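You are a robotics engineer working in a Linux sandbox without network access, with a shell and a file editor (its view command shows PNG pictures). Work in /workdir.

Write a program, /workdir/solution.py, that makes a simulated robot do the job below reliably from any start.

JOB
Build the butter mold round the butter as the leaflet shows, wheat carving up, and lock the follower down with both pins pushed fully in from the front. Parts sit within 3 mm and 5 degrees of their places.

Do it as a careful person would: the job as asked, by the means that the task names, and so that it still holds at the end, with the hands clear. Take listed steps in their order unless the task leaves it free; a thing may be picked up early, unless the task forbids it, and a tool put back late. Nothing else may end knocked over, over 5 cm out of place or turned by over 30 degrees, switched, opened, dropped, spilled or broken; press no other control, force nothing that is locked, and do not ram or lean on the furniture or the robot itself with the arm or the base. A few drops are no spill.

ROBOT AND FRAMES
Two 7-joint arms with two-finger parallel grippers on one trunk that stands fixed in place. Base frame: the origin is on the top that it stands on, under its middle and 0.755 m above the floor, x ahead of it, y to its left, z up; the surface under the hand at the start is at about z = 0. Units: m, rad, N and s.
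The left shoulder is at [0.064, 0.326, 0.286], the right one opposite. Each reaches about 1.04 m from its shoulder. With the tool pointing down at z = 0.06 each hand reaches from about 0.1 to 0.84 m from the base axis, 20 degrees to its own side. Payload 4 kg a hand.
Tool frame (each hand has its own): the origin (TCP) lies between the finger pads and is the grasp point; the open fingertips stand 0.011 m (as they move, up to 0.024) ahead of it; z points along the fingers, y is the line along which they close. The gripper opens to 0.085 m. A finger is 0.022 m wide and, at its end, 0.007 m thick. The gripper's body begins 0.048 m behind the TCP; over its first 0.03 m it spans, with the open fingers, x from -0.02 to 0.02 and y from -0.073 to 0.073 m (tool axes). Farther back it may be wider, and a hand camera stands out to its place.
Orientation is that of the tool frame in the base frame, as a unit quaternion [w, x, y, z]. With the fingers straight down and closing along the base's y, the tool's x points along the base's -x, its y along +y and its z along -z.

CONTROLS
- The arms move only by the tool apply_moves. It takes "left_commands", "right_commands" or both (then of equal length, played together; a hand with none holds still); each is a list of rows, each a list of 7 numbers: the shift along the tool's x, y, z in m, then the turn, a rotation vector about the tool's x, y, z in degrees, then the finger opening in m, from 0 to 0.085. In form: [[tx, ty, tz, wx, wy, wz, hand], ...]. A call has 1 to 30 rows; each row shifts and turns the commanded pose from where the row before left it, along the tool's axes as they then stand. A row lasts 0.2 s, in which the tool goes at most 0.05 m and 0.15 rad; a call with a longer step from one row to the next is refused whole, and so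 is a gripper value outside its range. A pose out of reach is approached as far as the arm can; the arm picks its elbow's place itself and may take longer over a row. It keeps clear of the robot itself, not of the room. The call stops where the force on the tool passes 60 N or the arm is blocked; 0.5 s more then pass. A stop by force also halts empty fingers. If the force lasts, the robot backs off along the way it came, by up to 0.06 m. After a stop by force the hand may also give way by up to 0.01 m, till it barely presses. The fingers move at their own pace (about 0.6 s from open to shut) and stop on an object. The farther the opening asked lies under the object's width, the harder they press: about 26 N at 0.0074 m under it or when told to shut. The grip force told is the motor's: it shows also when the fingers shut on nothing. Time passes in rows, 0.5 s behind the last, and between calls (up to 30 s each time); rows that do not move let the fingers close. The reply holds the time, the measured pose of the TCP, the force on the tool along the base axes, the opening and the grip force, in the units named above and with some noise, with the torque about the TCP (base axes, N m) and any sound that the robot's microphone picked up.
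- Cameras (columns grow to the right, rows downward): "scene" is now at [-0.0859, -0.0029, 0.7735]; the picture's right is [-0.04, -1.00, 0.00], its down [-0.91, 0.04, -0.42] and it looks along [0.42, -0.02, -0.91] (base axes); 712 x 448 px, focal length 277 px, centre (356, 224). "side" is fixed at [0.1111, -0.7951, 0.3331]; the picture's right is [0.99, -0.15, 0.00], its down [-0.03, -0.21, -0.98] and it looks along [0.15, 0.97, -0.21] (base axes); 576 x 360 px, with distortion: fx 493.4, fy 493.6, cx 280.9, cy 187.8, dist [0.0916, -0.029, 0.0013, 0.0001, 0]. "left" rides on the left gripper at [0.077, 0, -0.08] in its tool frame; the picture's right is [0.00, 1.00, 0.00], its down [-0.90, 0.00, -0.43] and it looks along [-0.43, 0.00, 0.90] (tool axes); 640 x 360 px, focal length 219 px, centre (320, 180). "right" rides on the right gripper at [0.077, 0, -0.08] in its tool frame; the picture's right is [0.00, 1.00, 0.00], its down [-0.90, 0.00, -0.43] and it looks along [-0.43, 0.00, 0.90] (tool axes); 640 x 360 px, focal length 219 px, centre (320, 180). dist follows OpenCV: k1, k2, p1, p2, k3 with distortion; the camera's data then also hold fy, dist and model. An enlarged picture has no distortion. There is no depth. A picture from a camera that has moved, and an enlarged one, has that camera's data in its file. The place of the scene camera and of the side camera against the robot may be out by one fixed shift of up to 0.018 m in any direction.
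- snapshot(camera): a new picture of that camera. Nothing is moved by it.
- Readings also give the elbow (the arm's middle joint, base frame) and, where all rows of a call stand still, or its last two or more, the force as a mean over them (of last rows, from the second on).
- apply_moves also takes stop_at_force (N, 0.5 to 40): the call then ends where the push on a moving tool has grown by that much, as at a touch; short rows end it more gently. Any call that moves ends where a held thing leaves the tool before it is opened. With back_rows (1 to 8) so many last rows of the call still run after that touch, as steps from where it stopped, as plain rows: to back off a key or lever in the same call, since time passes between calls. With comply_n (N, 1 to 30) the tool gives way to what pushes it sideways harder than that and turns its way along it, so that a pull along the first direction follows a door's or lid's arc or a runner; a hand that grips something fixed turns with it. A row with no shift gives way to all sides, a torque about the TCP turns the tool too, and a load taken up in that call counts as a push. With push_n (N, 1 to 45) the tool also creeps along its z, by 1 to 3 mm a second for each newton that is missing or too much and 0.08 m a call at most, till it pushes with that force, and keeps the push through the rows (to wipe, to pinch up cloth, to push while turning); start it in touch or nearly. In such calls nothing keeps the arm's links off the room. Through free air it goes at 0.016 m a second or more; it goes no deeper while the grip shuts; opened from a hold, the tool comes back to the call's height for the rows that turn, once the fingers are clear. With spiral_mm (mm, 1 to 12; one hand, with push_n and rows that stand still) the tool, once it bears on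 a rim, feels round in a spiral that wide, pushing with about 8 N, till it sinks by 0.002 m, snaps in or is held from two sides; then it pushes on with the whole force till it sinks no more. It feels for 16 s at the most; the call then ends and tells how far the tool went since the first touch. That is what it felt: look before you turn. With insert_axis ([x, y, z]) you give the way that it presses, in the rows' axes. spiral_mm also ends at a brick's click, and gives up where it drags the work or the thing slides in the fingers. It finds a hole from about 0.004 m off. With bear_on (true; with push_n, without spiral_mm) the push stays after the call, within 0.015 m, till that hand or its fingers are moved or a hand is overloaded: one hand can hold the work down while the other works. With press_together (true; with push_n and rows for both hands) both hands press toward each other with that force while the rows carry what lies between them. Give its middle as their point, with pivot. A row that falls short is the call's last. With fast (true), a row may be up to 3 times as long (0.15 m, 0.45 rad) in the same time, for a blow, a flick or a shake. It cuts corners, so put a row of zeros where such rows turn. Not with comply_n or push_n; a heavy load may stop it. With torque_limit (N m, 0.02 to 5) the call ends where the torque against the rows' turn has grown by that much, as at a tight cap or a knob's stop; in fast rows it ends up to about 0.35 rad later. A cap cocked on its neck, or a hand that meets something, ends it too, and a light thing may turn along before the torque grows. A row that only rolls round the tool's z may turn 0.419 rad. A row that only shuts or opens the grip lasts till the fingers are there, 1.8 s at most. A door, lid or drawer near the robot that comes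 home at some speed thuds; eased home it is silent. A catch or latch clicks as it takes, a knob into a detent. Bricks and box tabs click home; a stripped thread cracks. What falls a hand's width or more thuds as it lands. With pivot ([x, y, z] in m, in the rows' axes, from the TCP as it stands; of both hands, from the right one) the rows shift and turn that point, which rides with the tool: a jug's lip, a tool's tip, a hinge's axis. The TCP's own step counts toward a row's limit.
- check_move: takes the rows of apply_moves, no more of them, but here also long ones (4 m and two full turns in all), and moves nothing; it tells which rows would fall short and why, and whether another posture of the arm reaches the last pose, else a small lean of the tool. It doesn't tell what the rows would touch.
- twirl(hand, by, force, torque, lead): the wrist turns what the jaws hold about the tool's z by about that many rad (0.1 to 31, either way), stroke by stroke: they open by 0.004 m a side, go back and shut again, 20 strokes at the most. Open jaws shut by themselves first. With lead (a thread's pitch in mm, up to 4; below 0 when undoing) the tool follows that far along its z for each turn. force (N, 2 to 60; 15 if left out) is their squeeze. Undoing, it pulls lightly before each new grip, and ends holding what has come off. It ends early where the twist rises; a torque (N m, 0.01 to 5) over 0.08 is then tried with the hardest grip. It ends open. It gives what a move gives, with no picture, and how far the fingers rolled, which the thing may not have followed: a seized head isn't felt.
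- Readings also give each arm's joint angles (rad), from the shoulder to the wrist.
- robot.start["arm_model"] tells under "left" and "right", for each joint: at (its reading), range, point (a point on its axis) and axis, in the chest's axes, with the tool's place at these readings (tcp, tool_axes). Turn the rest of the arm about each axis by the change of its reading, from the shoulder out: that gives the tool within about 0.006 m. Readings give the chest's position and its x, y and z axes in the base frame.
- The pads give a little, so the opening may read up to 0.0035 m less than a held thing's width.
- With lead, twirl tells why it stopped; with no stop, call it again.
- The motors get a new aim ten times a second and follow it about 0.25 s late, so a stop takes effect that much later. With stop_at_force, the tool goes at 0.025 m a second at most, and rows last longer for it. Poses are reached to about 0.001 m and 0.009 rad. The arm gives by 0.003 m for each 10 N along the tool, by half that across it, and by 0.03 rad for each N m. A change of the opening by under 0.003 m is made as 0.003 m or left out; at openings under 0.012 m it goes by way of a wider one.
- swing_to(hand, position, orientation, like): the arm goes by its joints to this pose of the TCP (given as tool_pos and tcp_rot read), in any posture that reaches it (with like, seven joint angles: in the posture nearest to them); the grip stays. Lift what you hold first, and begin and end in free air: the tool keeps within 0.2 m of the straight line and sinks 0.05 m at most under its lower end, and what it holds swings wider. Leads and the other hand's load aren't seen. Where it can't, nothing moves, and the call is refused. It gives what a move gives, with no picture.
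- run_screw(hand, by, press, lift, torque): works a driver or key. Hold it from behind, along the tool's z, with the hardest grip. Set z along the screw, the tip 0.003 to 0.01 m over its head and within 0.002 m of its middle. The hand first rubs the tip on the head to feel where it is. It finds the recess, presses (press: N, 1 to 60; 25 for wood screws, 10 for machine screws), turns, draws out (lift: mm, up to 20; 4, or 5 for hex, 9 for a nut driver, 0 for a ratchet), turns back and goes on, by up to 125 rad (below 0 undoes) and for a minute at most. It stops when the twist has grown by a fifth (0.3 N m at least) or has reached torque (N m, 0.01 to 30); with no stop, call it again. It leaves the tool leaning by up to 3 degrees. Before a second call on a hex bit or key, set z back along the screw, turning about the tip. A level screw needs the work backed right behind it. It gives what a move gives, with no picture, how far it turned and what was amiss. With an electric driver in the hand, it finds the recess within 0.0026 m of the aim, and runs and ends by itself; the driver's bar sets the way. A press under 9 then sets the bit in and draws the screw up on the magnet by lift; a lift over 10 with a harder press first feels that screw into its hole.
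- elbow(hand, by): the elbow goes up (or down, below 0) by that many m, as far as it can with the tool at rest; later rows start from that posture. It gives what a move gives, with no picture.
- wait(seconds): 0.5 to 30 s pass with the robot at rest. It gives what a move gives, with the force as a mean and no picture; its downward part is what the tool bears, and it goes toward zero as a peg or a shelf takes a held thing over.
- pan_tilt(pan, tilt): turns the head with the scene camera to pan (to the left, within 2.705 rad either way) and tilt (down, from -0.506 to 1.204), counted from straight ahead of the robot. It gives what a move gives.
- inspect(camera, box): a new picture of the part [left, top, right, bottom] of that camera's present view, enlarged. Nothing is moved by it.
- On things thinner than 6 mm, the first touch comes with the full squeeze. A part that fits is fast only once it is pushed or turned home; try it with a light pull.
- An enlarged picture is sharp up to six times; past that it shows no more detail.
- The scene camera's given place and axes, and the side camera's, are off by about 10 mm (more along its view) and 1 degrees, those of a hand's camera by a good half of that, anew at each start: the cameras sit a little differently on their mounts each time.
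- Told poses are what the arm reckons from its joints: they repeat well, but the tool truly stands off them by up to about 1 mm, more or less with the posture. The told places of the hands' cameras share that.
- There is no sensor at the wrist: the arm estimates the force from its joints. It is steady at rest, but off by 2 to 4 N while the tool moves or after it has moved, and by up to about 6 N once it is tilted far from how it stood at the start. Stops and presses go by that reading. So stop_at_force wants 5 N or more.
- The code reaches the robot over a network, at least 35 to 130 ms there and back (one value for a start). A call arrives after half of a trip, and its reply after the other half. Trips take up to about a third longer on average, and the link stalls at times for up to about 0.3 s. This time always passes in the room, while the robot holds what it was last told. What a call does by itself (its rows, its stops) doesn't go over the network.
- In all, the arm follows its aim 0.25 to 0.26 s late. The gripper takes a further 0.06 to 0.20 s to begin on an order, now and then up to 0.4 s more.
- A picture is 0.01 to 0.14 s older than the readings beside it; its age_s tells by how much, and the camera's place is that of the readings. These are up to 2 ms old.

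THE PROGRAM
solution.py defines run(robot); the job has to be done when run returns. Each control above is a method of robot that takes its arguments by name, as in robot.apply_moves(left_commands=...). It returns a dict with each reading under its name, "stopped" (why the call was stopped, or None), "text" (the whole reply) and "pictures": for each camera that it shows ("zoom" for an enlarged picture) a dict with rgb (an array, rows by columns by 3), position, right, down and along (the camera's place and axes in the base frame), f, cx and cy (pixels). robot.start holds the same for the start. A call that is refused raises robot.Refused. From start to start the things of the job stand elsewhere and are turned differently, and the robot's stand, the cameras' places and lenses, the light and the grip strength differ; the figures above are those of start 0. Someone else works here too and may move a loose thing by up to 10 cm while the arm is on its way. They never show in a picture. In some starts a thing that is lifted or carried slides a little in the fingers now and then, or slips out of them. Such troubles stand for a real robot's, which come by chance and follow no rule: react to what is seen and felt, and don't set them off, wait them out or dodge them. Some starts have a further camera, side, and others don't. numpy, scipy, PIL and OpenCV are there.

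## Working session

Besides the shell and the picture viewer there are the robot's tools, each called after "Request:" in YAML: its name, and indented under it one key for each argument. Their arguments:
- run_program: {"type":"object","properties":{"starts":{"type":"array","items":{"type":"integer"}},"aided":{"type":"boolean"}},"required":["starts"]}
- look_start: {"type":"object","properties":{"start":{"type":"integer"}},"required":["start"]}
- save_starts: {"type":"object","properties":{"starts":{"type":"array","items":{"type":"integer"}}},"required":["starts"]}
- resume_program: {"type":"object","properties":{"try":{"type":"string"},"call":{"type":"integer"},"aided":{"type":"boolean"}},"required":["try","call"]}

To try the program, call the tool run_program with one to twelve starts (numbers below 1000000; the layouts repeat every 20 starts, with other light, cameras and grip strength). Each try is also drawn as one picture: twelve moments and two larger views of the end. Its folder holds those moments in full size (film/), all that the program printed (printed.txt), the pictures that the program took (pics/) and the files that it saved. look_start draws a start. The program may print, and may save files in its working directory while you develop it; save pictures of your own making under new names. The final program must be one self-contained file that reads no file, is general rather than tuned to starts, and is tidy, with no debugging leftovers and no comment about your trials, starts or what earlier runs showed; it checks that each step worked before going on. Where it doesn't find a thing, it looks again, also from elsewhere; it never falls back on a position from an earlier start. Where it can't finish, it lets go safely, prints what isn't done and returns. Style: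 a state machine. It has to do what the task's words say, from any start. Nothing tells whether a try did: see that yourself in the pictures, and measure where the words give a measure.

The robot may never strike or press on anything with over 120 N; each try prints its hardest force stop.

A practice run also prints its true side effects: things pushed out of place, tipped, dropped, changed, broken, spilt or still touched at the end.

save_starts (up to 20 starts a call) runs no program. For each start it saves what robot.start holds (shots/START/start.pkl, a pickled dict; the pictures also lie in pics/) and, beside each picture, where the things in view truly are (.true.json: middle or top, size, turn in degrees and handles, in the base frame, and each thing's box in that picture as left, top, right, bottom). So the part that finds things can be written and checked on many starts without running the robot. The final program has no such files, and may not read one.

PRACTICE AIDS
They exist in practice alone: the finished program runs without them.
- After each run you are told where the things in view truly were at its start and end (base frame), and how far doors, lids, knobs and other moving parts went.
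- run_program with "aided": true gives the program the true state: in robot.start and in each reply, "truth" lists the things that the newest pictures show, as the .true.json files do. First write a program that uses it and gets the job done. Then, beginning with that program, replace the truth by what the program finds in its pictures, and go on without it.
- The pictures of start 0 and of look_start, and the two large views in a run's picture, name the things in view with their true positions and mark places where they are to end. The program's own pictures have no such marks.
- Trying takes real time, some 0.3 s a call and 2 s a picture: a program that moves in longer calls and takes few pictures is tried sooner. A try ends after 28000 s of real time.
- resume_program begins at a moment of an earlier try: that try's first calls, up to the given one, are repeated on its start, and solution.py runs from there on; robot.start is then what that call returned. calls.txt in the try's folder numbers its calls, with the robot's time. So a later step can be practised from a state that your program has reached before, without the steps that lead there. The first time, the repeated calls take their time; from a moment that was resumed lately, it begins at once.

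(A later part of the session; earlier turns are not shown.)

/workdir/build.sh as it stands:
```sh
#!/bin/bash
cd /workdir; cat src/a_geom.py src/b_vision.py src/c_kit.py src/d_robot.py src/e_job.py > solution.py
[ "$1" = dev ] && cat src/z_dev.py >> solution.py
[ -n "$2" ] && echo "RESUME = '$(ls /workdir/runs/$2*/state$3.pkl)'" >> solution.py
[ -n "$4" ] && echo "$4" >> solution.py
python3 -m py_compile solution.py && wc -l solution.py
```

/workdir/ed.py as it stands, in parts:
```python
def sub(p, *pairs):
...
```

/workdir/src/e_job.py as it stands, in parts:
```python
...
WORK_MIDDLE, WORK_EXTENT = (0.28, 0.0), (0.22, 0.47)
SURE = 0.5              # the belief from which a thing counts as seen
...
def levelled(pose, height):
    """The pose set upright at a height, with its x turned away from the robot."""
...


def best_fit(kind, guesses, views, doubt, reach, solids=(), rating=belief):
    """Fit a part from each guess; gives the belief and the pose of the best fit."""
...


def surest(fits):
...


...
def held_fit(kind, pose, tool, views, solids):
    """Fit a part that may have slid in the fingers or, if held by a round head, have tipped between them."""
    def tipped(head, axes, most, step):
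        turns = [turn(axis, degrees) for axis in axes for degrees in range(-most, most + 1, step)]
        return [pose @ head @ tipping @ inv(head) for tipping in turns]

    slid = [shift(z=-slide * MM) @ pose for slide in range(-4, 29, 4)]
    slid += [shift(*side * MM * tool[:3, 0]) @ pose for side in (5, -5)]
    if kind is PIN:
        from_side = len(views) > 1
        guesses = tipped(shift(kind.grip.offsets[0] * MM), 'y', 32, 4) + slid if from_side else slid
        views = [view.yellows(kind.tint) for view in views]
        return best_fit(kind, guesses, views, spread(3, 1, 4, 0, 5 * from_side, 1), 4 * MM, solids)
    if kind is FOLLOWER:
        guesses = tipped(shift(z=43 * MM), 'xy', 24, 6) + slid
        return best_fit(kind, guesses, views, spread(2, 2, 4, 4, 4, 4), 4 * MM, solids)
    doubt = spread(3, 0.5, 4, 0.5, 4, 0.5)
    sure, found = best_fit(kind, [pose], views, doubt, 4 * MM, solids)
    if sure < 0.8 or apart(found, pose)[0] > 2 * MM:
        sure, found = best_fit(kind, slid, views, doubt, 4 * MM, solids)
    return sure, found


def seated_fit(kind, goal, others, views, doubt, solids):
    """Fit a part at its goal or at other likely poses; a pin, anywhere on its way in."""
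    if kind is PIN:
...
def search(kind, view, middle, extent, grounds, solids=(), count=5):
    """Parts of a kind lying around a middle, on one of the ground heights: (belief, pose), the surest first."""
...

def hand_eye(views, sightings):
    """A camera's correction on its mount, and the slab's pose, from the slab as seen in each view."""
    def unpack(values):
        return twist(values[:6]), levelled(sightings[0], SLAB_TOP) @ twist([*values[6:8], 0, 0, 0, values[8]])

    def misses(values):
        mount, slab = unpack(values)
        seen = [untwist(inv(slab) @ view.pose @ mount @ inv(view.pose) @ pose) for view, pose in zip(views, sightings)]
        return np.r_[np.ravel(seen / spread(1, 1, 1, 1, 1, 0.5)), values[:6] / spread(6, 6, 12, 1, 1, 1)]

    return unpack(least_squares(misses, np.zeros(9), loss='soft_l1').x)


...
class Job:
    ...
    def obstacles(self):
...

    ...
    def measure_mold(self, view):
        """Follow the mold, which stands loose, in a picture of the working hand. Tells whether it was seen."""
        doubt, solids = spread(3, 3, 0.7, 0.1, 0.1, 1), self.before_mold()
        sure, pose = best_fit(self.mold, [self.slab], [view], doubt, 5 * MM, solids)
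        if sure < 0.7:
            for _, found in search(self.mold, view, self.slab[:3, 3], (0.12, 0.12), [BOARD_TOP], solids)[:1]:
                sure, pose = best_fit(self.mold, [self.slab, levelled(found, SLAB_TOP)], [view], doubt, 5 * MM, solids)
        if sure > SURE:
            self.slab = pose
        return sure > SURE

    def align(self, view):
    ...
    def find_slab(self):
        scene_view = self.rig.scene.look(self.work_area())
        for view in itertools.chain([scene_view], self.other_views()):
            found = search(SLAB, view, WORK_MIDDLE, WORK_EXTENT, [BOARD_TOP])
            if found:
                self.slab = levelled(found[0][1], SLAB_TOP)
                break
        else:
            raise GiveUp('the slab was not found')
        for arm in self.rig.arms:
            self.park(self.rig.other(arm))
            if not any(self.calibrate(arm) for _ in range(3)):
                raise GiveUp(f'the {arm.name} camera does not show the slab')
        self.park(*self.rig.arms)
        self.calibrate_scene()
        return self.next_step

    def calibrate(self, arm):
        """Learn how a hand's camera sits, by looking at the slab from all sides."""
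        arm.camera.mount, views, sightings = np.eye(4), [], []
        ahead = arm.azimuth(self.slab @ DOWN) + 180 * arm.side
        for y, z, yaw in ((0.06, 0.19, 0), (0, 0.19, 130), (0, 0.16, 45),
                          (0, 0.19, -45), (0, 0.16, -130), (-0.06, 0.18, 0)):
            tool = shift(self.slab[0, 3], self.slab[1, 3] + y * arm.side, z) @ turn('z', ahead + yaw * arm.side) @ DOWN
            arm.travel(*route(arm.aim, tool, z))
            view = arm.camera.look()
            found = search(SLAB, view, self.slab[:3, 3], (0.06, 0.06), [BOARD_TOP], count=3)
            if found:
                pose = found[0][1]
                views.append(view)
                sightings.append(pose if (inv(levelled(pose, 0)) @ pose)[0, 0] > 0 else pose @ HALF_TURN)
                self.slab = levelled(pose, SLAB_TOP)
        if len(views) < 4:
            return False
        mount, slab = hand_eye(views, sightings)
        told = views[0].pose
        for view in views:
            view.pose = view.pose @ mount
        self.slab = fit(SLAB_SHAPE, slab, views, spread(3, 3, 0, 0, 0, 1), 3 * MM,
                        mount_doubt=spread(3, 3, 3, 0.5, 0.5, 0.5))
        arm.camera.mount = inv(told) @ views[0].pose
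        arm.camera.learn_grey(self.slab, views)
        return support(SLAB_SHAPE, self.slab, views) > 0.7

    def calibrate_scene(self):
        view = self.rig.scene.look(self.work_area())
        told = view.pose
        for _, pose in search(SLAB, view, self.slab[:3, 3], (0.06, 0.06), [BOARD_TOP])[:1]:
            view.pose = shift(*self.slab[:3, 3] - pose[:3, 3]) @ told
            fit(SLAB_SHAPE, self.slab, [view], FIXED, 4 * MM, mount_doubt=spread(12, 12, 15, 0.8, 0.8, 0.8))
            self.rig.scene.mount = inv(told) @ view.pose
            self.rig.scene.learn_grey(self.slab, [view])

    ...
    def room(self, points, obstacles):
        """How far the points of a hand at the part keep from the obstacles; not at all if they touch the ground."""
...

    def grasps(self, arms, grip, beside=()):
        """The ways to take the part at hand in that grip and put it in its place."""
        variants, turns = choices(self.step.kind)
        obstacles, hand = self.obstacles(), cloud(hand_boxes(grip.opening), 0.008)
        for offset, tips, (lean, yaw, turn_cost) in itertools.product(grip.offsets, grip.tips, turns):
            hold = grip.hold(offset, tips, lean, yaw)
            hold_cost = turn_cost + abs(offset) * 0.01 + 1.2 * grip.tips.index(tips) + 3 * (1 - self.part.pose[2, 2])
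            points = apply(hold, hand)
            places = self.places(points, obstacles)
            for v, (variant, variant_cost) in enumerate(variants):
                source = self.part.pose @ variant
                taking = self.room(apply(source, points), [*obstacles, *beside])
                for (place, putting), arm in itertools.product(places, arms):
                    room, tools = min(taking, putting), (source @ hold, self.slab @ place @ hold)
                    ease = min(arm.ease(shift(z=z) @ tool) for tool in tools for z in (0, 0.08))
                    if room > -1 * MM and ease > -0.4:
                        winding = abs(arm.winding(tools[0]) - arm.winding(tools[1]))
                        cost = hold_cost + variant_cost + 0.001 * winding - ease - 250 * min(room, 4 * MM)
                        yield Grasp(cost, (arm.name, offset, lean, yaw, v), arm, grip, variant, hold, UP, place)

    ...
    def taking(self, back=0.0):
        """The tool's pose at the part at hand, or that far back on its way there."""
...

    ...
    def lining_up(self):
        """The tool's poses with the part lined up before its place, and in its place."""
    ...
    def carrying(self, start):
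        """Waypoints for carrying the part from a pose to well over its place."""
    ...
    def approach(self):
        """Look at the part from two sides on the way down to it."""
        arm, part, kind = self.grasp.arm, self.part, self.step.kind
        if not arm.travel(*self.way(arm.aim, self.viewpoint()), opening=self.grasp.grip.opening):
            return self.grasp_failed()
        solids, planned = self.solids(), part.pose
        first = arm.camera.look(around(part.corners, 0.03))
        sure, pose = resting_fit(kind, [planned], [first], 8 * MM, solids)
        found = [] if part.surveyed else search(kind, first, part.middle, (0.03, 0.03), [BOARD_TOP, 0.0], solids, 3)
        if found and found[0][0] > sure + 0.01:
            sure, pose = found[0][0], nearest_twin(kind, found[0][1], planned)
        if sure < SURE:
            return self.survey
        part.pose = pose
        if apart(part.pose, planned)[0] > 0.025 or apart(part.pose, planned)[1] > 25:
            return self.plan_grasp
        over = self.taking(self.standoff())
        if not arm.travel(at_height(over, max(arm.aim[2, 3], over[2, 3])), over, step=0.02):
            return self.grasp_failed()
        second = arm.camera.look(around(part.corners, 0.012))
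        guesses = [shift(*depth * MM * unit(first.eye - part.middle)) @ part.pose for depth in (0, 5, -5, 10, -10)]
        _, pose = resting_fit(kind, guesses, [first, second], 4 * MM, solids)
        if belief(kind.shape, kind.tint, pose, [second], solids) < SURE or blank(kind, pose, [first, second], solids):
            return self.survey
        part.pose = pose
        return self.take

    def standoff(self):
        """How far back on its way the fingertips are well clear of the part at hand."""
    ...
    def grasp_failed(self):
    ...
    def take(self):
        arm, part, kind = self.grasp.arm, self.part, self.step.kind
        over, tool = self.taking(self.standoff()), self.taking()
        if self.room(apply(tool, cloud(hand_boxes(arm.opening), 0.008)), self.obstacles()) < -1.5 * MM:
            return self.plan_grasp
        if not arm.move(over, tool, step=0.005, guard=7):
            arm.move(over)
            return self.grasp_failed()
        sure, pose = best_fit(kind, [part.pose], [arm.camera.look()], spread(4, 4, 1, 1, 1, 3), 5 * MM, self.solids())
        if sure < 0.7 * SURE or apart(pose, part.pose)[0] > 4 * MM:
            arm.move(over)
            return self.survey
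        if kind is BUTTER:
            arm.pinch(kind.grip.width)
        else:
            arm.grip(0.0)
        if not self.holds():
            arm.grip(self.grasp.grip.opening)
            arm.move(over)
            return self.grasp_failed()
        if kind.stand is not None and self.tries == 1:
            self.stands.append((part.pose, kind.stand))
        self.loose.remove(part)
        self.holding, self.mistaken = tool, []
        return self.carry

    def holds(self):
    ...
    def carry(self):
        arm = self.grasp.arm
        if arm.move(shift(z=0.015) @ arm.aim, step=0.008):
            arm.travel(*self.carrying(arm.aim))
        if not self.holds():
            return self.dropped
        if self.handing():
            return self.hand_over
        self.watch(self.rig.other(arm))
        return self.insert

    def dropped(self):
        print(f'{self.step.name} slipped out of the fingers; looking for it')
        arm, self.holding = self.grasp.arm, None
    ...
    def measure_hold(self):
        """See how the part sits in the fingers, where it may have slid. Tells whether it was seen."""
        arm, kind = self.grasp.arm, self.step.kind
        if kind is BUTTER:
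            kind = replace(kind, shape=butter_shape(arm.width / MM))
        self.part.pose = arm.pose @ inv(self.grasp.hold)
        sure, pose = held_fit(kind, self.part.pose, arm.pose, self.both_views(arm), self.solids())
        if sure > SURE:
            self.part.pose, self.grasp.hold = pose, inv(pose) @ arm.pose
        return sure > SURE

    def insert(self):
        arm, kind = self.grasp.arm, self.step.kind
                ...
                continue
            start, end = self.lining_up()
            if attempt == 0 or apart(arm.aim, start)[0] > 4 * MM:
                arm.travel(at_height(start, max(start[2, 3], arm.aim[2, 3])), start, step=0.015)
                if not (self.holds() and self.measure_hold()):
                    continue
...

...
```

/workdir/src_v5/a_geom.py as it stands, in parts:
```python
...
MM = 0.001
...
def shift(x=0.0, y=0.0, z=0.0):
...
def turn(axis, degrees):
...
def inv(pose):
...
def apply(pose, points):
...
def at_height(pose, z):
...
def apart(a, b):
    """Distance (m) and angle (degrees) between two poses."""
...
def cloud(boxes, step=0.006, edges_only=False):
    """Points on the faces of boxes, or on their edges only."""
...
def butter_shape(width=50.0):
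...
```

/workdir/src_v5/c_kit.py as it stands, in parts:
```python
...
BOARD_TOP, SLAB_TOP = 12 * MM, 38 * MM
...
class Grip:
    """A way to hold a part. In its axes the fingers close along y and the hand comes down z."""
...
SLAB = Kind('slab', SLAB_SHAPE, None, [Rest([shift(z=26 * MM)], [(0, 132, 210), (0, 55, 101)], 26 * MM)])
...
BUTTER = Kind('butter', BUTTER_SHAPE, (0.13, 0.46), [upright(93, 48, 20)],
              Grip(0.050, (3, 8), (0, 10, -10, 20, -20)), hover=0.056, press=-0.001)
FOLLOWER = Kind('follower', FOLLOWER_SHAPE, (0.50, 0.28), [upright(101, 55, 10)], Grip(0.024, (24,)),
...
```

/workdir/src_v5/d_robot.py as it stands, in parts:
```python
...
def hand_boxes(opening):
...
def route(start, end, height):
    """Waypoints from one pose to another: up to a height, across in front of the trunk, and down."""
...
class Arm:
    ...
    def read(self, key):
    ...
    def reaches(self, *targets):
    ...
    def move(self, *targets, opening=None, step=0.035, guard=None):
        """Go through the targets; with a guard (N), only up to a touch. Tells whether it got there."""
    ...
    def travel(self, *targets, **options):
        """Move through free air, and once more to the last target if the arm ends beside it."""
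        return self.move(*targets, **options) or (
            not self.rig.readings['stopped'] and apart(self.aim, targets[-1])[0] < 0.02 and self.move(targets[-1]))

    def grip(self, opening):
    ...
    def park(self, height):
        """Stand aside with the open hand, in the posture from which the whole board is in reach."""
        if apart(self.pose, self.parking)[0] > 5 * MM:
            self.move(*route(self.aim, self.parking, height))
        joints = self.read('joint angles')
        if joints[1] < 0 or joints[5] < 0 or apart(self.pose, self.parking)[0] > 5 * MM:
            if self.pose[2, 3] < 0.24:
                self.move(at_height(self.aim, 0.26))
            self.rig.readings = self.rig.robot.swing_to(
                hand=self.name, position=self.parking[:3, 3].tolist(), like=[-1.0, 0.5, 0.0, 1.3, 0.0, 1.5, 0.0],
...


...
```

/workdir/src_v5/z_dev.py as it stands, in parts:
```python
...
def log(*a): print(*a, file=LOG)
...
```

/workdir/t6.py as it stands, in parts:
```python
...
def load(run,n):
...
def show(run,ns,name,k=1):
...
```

```bash
cd /workdir; cat > e_tmp.py <<'EOF'
from ed import sub
sub('c_kit.py',("Grip(0.050, (3, 8), (0, 10, -10, 20, -20))","Grip(0.050, (3, 8), (0, 10, -10))"))
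sub('d_robot.py',
('''        """Move through free air, and once more to the last target if the arm ends beside it."""
        return self.move(*targets, **options) or (
            not self.rig.readings['stopped'] and apart(self.aim, targets[-1])[0] < 0.02 and self.move(targets[-1]))
''','''        """Move through free air, and once more to the last target if the arm ends beside it, touching nothing."""
        if self.move(*targets, **options):
            return True
        touching = self.rig.readings['stopped'] or np.linalg.norm(self.read('force')) > 9
        return not touching and apart(self.aim, targets[-1])[0] < 0.02 and self.move(targets[-1])

    def rise(self, height):
        """Go up to a height; aslant, where the other arm is in the way straight up."""
        for _ in range(3):
            if self.aim[2, 3] > height - 5 * MM or self.reaches(at_height(self.aim, height)):
                break
            self.move(shift(0.025, 0.025 * self.side, 0.02) @ self.aim)
        self.move(at_height(self.aim, max(height, self.aim[2, 3])))
'''),
('''        if apart(self.pose, self.parking)[0] > 5 * MM:
            self.move(*route(self.aim, self.parking, height))
        joints = self.read('joint angles')
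        if joints[1] < 0 or joints[5] < 0 or apart(self.pose, self.parking)[0] > 5 * MM:
            if self.pose[2, 3] < 0.24:
                self.move(at_height(self.aim, 0.26))
''','''        if apart(self.pose, self.parking)[0] > 5 * MM and not self.move(*route(self.aim, self.parking, height)):
            self.rise(height)
            self.travel(*route(self.aim, self.parking, height))
        joints = self.read('joint angles')
        if joints[1] < 0 or joints[5] < 0 or apart(self.pose, self.parking)[0] > 5 * MM:
            self.rise(0.26)
'''))
sub('e_job.py',
('''    """Fit a part that may have slid in the fingers or, if held by a round head, have tipped between them."""
    def tipped(head, axes, most, step):
        turns = [turn(axis, degrees) for axis in axes for degrees in range(-most, most + 1, step)]
        return [pose @ head @ tipping @ inv(head) for tipping in turns]
''','''    """Fit a part that may have slid in the fingers, or tipped between them."""
    def tipped(pivot, axes, most, step):
        turns = [turn(axis, degrees) for axis in axes for degrees in range(-most, most + 1, step)]
        return [pose @ pivot @ tipping @ inv(pivot) for tipping in turns]
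'''),
('''        sure, found = best_fit(kind, slid, views, doubt, 4 * MM, solids)
    return sure, found
''','''        sure, found = best_fit(kind, slid, views, doubt, 4 * MM, solids)
    if sure < 0.7:
        guesses = [found, *tipped(shift(*(inv(pose) @ tool)[:3, 3]), 'y', 88, 8)]
        sure, found = best_fit(kind, guesses, views, doubt, 4 * MM, solids)
    return sure, found
'''),
('''def hand_eye(views, sightings):''','''def sight_slab(view, middle, extent):
    """The slab's pose as a camera sees it that may sit nearer or further off than told; None if it isn't seen."""
    found = []
    for error in (0, 12, -12, 24, -24, 36, -36):
        found += search(SLAB, view, middle, extent, [BOARD_TOP + error * MM], count=3)
        if found and surest(found)[0] > 0.8:
            break
    return surest(found)[1] if found else None


def hand_eye(views, sightings):'''),
('''            found = search(SLAB, view, WORK_MIDDLE, WORK_EXTENT, [BOARD_TOP])
            if found:
                self.slab = levelled(found[0][1], SLAB_TOP)
                break
''','''            if (pose := sight_slab(view, WORK_MIDDLE, WORK_EXTENT)) is not None:
                self.slab = levelled(pose, SLAB_TOP)
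                break
'''),
('''            found = search(SLAB, view, self.slab[:3, 3], (0.06, 0.06), [BOARD_TOP], count=3)
            if found:
                pose = found[0][1]
                views.append(view)
''','''            if (pose := sight_slab(view, self.slab[:3, 3], (0.06, 0.06))) is not None:
                views.append(view)
'''),
('''        for _, pose in search(SLAB, view, self.slab[:3, 3], (0.06, 0.06), [BOARD_TOP])[:1]:
''','''        if (pose := sight_slab(view, self.slab[:3, 3], (0.06, 0.06))) is not None:
'''),
('''        over = self.taking(self.standoff())
        if not arm.travel(at_height(over, max(arm.aim[2, 3], over[2, 3])), over, step=0.02):
            return self.grasp_failed()
''','''        overs = [self.taking(back) for back in self.standoff() + np.linspace(0, 0.06, 7)]
        over = next((tool for tool in overs if self.hand_room(tool) > 4 * MM), overs[-1])
        above = at_height(over, max(arm.aim[2, 3], over[2, 3]))
        if not (arm.travel(above, step=0.02) and arm.travel(over, step=0.005, guard=10)):
            return self.grasp_failed()
'''),
('''        if self.room(apply(tool, cloud(hand_boxes(arm.opening), 0.008)), self.obstacles()) < -1.5 * MM:
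''','''        if self.hand_room(tool) < -1.5 * MM:
'''),
('''    def grasps(self, arms, grip, beside=()):''','''    def hand_room(self, tool):
        return self.room(apply(tool, cloud(hand_boxes(self.grasp.grip.opening), 0.008)), self.obstacles())

    def grasps(self, arms, grip, beside=()):'''),
('''        if arm.move(shift(z=0.015) @ arm.aim, step=0.008):
            arm.travel(*self.carrying(arm.aim))
        if not self.holds():
            return self.dropped
''','''        arm.move(shift(z=0.015) @ arm.aim, step=0.008)
        for _ in range(2):
            way = self.carrying(arm.aim)
            if not self.holds() or arm.travel(*way) or apart(arm.pose, way[-1])[0] < 0.02:
                break
            arm.rise(way[0][2, 3])
        if not self.holds():
            return self.dropped
        if apart(arm.pose, way[-1])[0] > 0.03:
            return self.put_back
'''),
('''            start, end = self.lining_up()
            if attempt == 0 or''','''            start, end = self.lining_up()
            if self.hand_room(end) < -4 * MM or apart(arm.aim, start)[1] > 35:
                break
            if attempt == 0 or'''),
)
EOF
python3 e_tmp.py; rm e_tmp.py; ./build.sh; grep -n "def room" -A4 src/e_job.py
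```

```text
1812 solution.py
483:    def room(self, points, obstacles):
484-        """How far the points of a hand at the part keep from the obstacles; not at all if they touch the ground."""
485-        ground = min(self.part.corners[:, 2].min(), BOARD_TOP)
486-        return clearance(points, obstacles) if points[:, 2].min() > ground + 1 * MM else -np.inf
487-
--
513:        def rooms(places):
514-            return [(place, clearance(apply(self.slab @ place, points), obstacles)) for place in places]
515-
516-        if self.step.kind is not PIN:
517-            return rooms([self.step.place, self.step.place @ HALF_TURN])
```

```bash
cd /workdir; cat > e_tmp.py <<'EOF'
from ed import sub
sub('e_job.py',
('''        above = at_height(over, max(arm.aim[2, 3], over[2, 3]))
        if not (arm.travel(above, step=0.02) and arm.travel(over, step=0.005, guard=10)):
            return self.grasp_failed()
''','''        if arm.travel(at_height(over, max(arm.aim[2, 3], over[2, 3])), step=0.02):
            arm.move(over, step=0.005, guard=10)
        if apart(arm.pose, over)[0] > 4 * MM:
            return self.grasp_failed()
'''))
EOF
python3 e_tmp.py; rm e_tmp.py; cat > t46.py <<'EOF'
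from t6 import *
import re,sys
from multiprocessing import Pool
cv2.setNumThreads(1)
jobs=[]
for r in sorted(glob.glob('runs/04[34679]_*')):
    prev=-9;G=[]
    for l in open(r+'/log.txt'):
        m=re.search(r'\[(\d+)\] measure_hold (wheat block|end wall|side wall|butter) ([01]\.\d\d)',l)
        if m:
            n=int(m[1])
            if n!=prev+1: G.append([n,0])
            G[-1][1]=float(m[3]); prev=n
    jobs+=[(r[5:],n,s) for n,s in G if s<0.7]
def f(j):
    d=load(*j[:2]); g=d['guesses'][0]; tool=d['views'][0].covers; k=d['kind']
    t=time.time(); s,p=held_fit(k,g,min((c[0] for c in tool),key=lambda T:np.linalg.norm(T[:3,3]-g[:3,3])),d['views'],d['solids'])
    b=k.shape.corners; c=apply(p,(b.min(0)+b.max(0))/2); T=min(d['truth'],key=lambda u:np.linalg.norm(u['centre']-c))
    return f"{j[0][:3]}_{j[0][9:]} {j[1:]} {k.name[:6]} {s:.2f} err {((c-T['centre'])*1000).round()} tilt {T['tilt']} moved {apart(g,p)[1]:.0f} {time.time()-t:.0f}s"
with Pool(2) as P:
    for o in P.map(f,jobs,1): print(o)
EOF
OMP_NUM_THREADS=1 python3 t46.py | sed 's/  */ /g'
```

```text
multiprocessing.pool.RemoteTraceback: 
"""
Traceback (most recent call last):
  File "/workdir/t46.py", line 18, in f
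    b=k.shape.corners; c=apply(p,(b.min(0)+b.max(0))/2); T=min(d['truth'],key=lambda u:np.linalg.norm(u['centre']-c))
                                                           ~~~^^^^^^^^^^^^^^^^^^^^^^^^^^^^^^^^^^^^^^^^^^^^^^^^^^^^^^^
TypeError: 'NoneType' object is not iterable
"""

The above exception was the direct cause of the following exception:

Traceback (most recent call last):
  File "/workdir/t46.py", line 21, in <module>
    for o in P.map(f,jobs,1): print(o)
             ~~~~~^^^^^^^^^^
TypeError: 'NoneType' object is not iterable
```

```bash
cd /workdir; sed -i "s/^    t=time.time(); s,p=held_fit/    if not d['truth']: return ''\n&/" t46.py; OMP_NUM_THREADS=1 python3 t46.py | sed 's/  */ /g' | grep .
```

```text
043_15 (24, 0.67) end wa 0.67 err [ 0. -1. 0.] tilt 0 moved 0 3s
043_15 (27, 0.67) end wa 0.67 err [ 1. -0. 1.] tilt 0 moved 0 2s
043_15 (38, 0.67) end wa 0.67 err [-1. 1. -0.] tilt 0 moved 0 2s
043_19 (25, 0.61) end wa 0.61 err [1. 2. 1.] tilt 1 moved 1 3s
043_19 (28, 0.63) end wa 0.63 err [1. 2. 1.] tilt 0 moved 0 3s
044_125 (28, 0.68) end wa 0.68 err [-1. -2. 0.] tilt 0 moved 1 2s
044_164 (24, 0.68) end wa 0.69 err [ 0. -1. 1.] tilt 0 moved 1 2s
046_301 (19, 0.68) end wa 0.68 err [0. 0. 1.] tilt 0 moved 1 2s
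046_301 (22, 0.67) end wa 0.67 err [1. 1. 1.] tilt 1 moved 0 2s
046_301 (31, 0.66) end wa 0.66 err [0. 1. 0.] tilt 0 moved 0 2s
046_327 (172, 0.69) side w 0.99 err [0. 5. 3.] tilt 18 moved 18 1s
046_327 (178, 0.69) side w 0.70 err [ 1. -10. 11.] tilt 18 moved 0 1s
046_459 (25, 0.69) end wa 0.69 err [-1. -1. 1.] tilt 0 moved 1 2s
049_500 (24, 0.69) end wa 0.70 err [-0. 1. 0.] tilt 0 moved 1 2s
049_501 (25, 0.67) end wa 0.68 err [ 0. -2. 1.] tilt 0 moved 1 2s
049_501 (28, 0.68) end wa 0.68 err [-0. -2. 1.] tilt 0 moved 0 2s
```

```bash
cd /workdir; sed -i "s/^    if not d\['truth'\]: return ''/    if d['truth']: return ''\n    d['truth']=[dict(centre=np.zeros(3),tilt='?')]/" t46.py; OMP_NUM_THREADS=1 python3 t46.py | sed 's/  */ /g' | grep .; grep "measure_hold butter" runs/046_start348/log.txt runs/046_start370/log.txt | sed 's/  */ /g' | cut -c1-170 | head -20
```

```text
046_348 (36, 0.57) butter 0.55 err [266. 34. 118.] tilt ? moved 1 2s
046_348 (39, 0.54) butter 0.56 err [266. 48. 114.] tilt ? moved 23 2s
046_370 (34, 0.64) butter 0.80 err [214. -71. 142.] tilt ? moved 10 2s
049_504 (35, 0.47) butter 0.50 err [266. 24. 149.] tilt ? moved 2 2s
049_504 (38, 0.49) butter 0.50 err [266. 24. 157.] tilt ? moved 1 2s
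049_504 (41, 0.51) butter 0.50 err [267. 24. 167.] tilt ? moved 1 2s
049_504 (44, 0.57) butter 0.74 err [268. 57. 97.] tilt ? moved 60 2s
049_504 (47, 0.47) butter 0.55 err [266. 53. 111.] tilt ? moved 39 2s
049_504 (50, 0.44) butter 0.55 err [267. 52. 122.] tilt ? moved 39 1s
runs/046_start348/log.txt: [36] measure_hold butter 0.41 [0.45, 0.37] [265.9 32.7 136.3] [90. -1.4 0.1] err [-0.1 2.4 15.3] (true yaw -90.0 tilt 29)
runs/046_start348/log.txt: [37] measure_hold butter 0.57 [0.63, 0.48] [266.1 33.9 107.2] [90. -0.7 0.1] err [ 0.1 3.8 -13.8] (true yaw -90.0 tilt 29)
runs/046_start348/log.txt: [39] measure_hold butter 0.54 [0.57, 0.44] [265.5 33. 103.8] [89.5 -0.8 0.1] err [ -0.5 4.8 -14.2] (true yaw -91.0 tilt 31)
runs/046_start348/log.txt: [40] measure_hold butter 0.54 [0.57, 0.44] [265.5 33. 103.8] [89.5 -0.8 0.1] err [ -0.5 4.8 -14.2] (true yaw -91.0 tilt 31)
runs/046_start348/log.txt: [48] measure_hold butter 0.96 [0.95, 0.96] [265.5 32.6 135.7] [90.1 0.1 0.4] err [0.6 1.6 0.7] (true yaw -90.0 tilt 0)
runs/046_start348/log.txt: [50] measure_hold butter 0.95 [0.96, 0.94] [265.4 32.3 106.1] [90.1 -0.3 0.4] err [0.4 2.2 0.1] (true yaw -90.0 tilt 1)
runs/046_start370/log.txt: [34] measure_hold butter 0.53 [0.58, 0.47] [214. -71.5 137.5] [90. 0.4 0. ] err [0. 0.5 7.5] (true yaw -90.0 tilt 12)
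runs/046_start370/log.txt: [35] measure_hold butter 0.64 [0.68, 0.57] [213.5 -70.2 127.8] [89.5 -4.9 -0. ] err [-0.5 0.9 -2.2] (true yaw -90.0 tilt 12)
runs/046_start370/log.txt: [37] measure_hold butter 0.57 [0.65, 0.49] [213.9 -68.2 106. ] [89.9 -1.9 -0.1] err [-0.1 1.5 -1. ] (true yaw -90.0 tilt 11)
runs/046_start370/log.txt: [38] measure_hold butter 0.94 [0.93, 0.95] [213.6 -66.5 107.1] [ 90.1 -10. -0.2] err [-0.4 1.6 -0.1] (true yaw -90.0 tilt 11)
```

```bash
cd /workdir; cat > e_tmp.py <<'EOF'
from ed import sub
sub('e_job.py',
("""tipped(shift(*(inv(pose) @ tool)[:3, 3]), 'y', 88, 8)]""","""tipped(shift(*apply(inv(pose) @ tool, [0, 0, 0.011])), 'y', 88, 8)]"""),
("""        if kind is BUTTER:
            kind = replace(kind, shape=butter_shape(arm.width / MM))
""","""        if kind is BUTTER:      # its soft outline fits wrong poses fairly well, too
            kind, needed = replace(kind, shape=butter_shape(arm.width / MM)), 0.65
"""),
("""        arm, kind = self.grasp.arm, self.step.kind
        if kind is BUTTER:      #""","""        arm, kind, needed = self.grasp.arm, self.step.kind, SURE
        if kind is BUTTER:      #"""),
("""        if sure > SURE:
            self.part.pose, self.grasp.hold = pose, inv(pose) @ arm.pose
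        return sure > SURE
""","""        if sure > needed:
            self.part.pose, self.grasp.hold = pose, inv(pose) @ arm.pose
        return sure > needed
"""))
EOF
python3 e_tmp.py; rm e_tmp.py;  OMP_NUM_THREADS=1 python3 t46.py | sed 's/  */ /g' | grep .; python3 - <<'EOF'
from t6 import *
show('049_start504',[36,39,45],'a')
EOF
```

```text
046_348 (36, 0.57) butter 0.55 err [266. 34. 118.] tilt ? moved 1 2s
046_348 (39, 0.54) butter 0.54 err [265. 42. 113.] tilt ? moved 30 2s
046_370 (34, 0.64) butter 0.80 err [214. -71. 142.] tilt ? moved 10 1s
049_504 (35, 0.47) butter 0.50 err [266. 24. 149.] tilt ? moved 2 2s
049_504 (38, 0.49) butter 0.50 err [266. 24. 157.] tilt ? moved 1 2s
049_504 (41, 0.51) butter 0.52 err [266. 50. 148.] tilt ? moved 79 2s
049_504 (44, 0.57) butter 0.61 err [266. 31. 95.] tilt ? moved 3 2s
049_504 (47, 0.47) butter 0.51 err [266. 28. 159.] tilt ? moved 83 2s
049_504 (50, 0.44) butter 0.55 err [267. 51. 117.] tilt ? moved 46 2s
```

View /workdir/v/a.png

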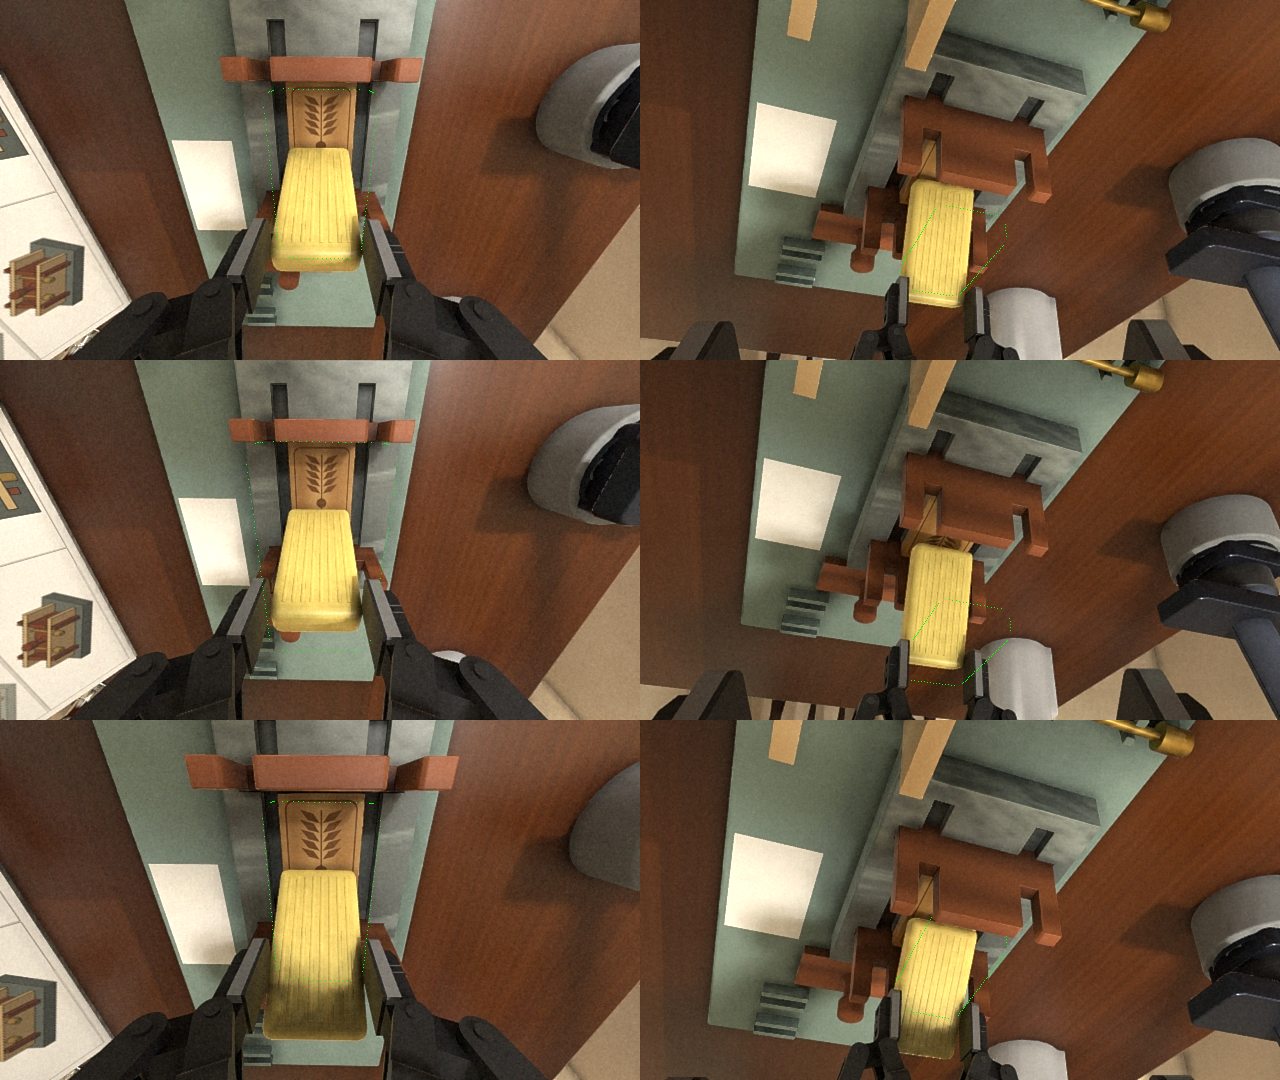

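```bash
cd /workdir; ./build.sh dev
```

```text
1942 solution.py
```

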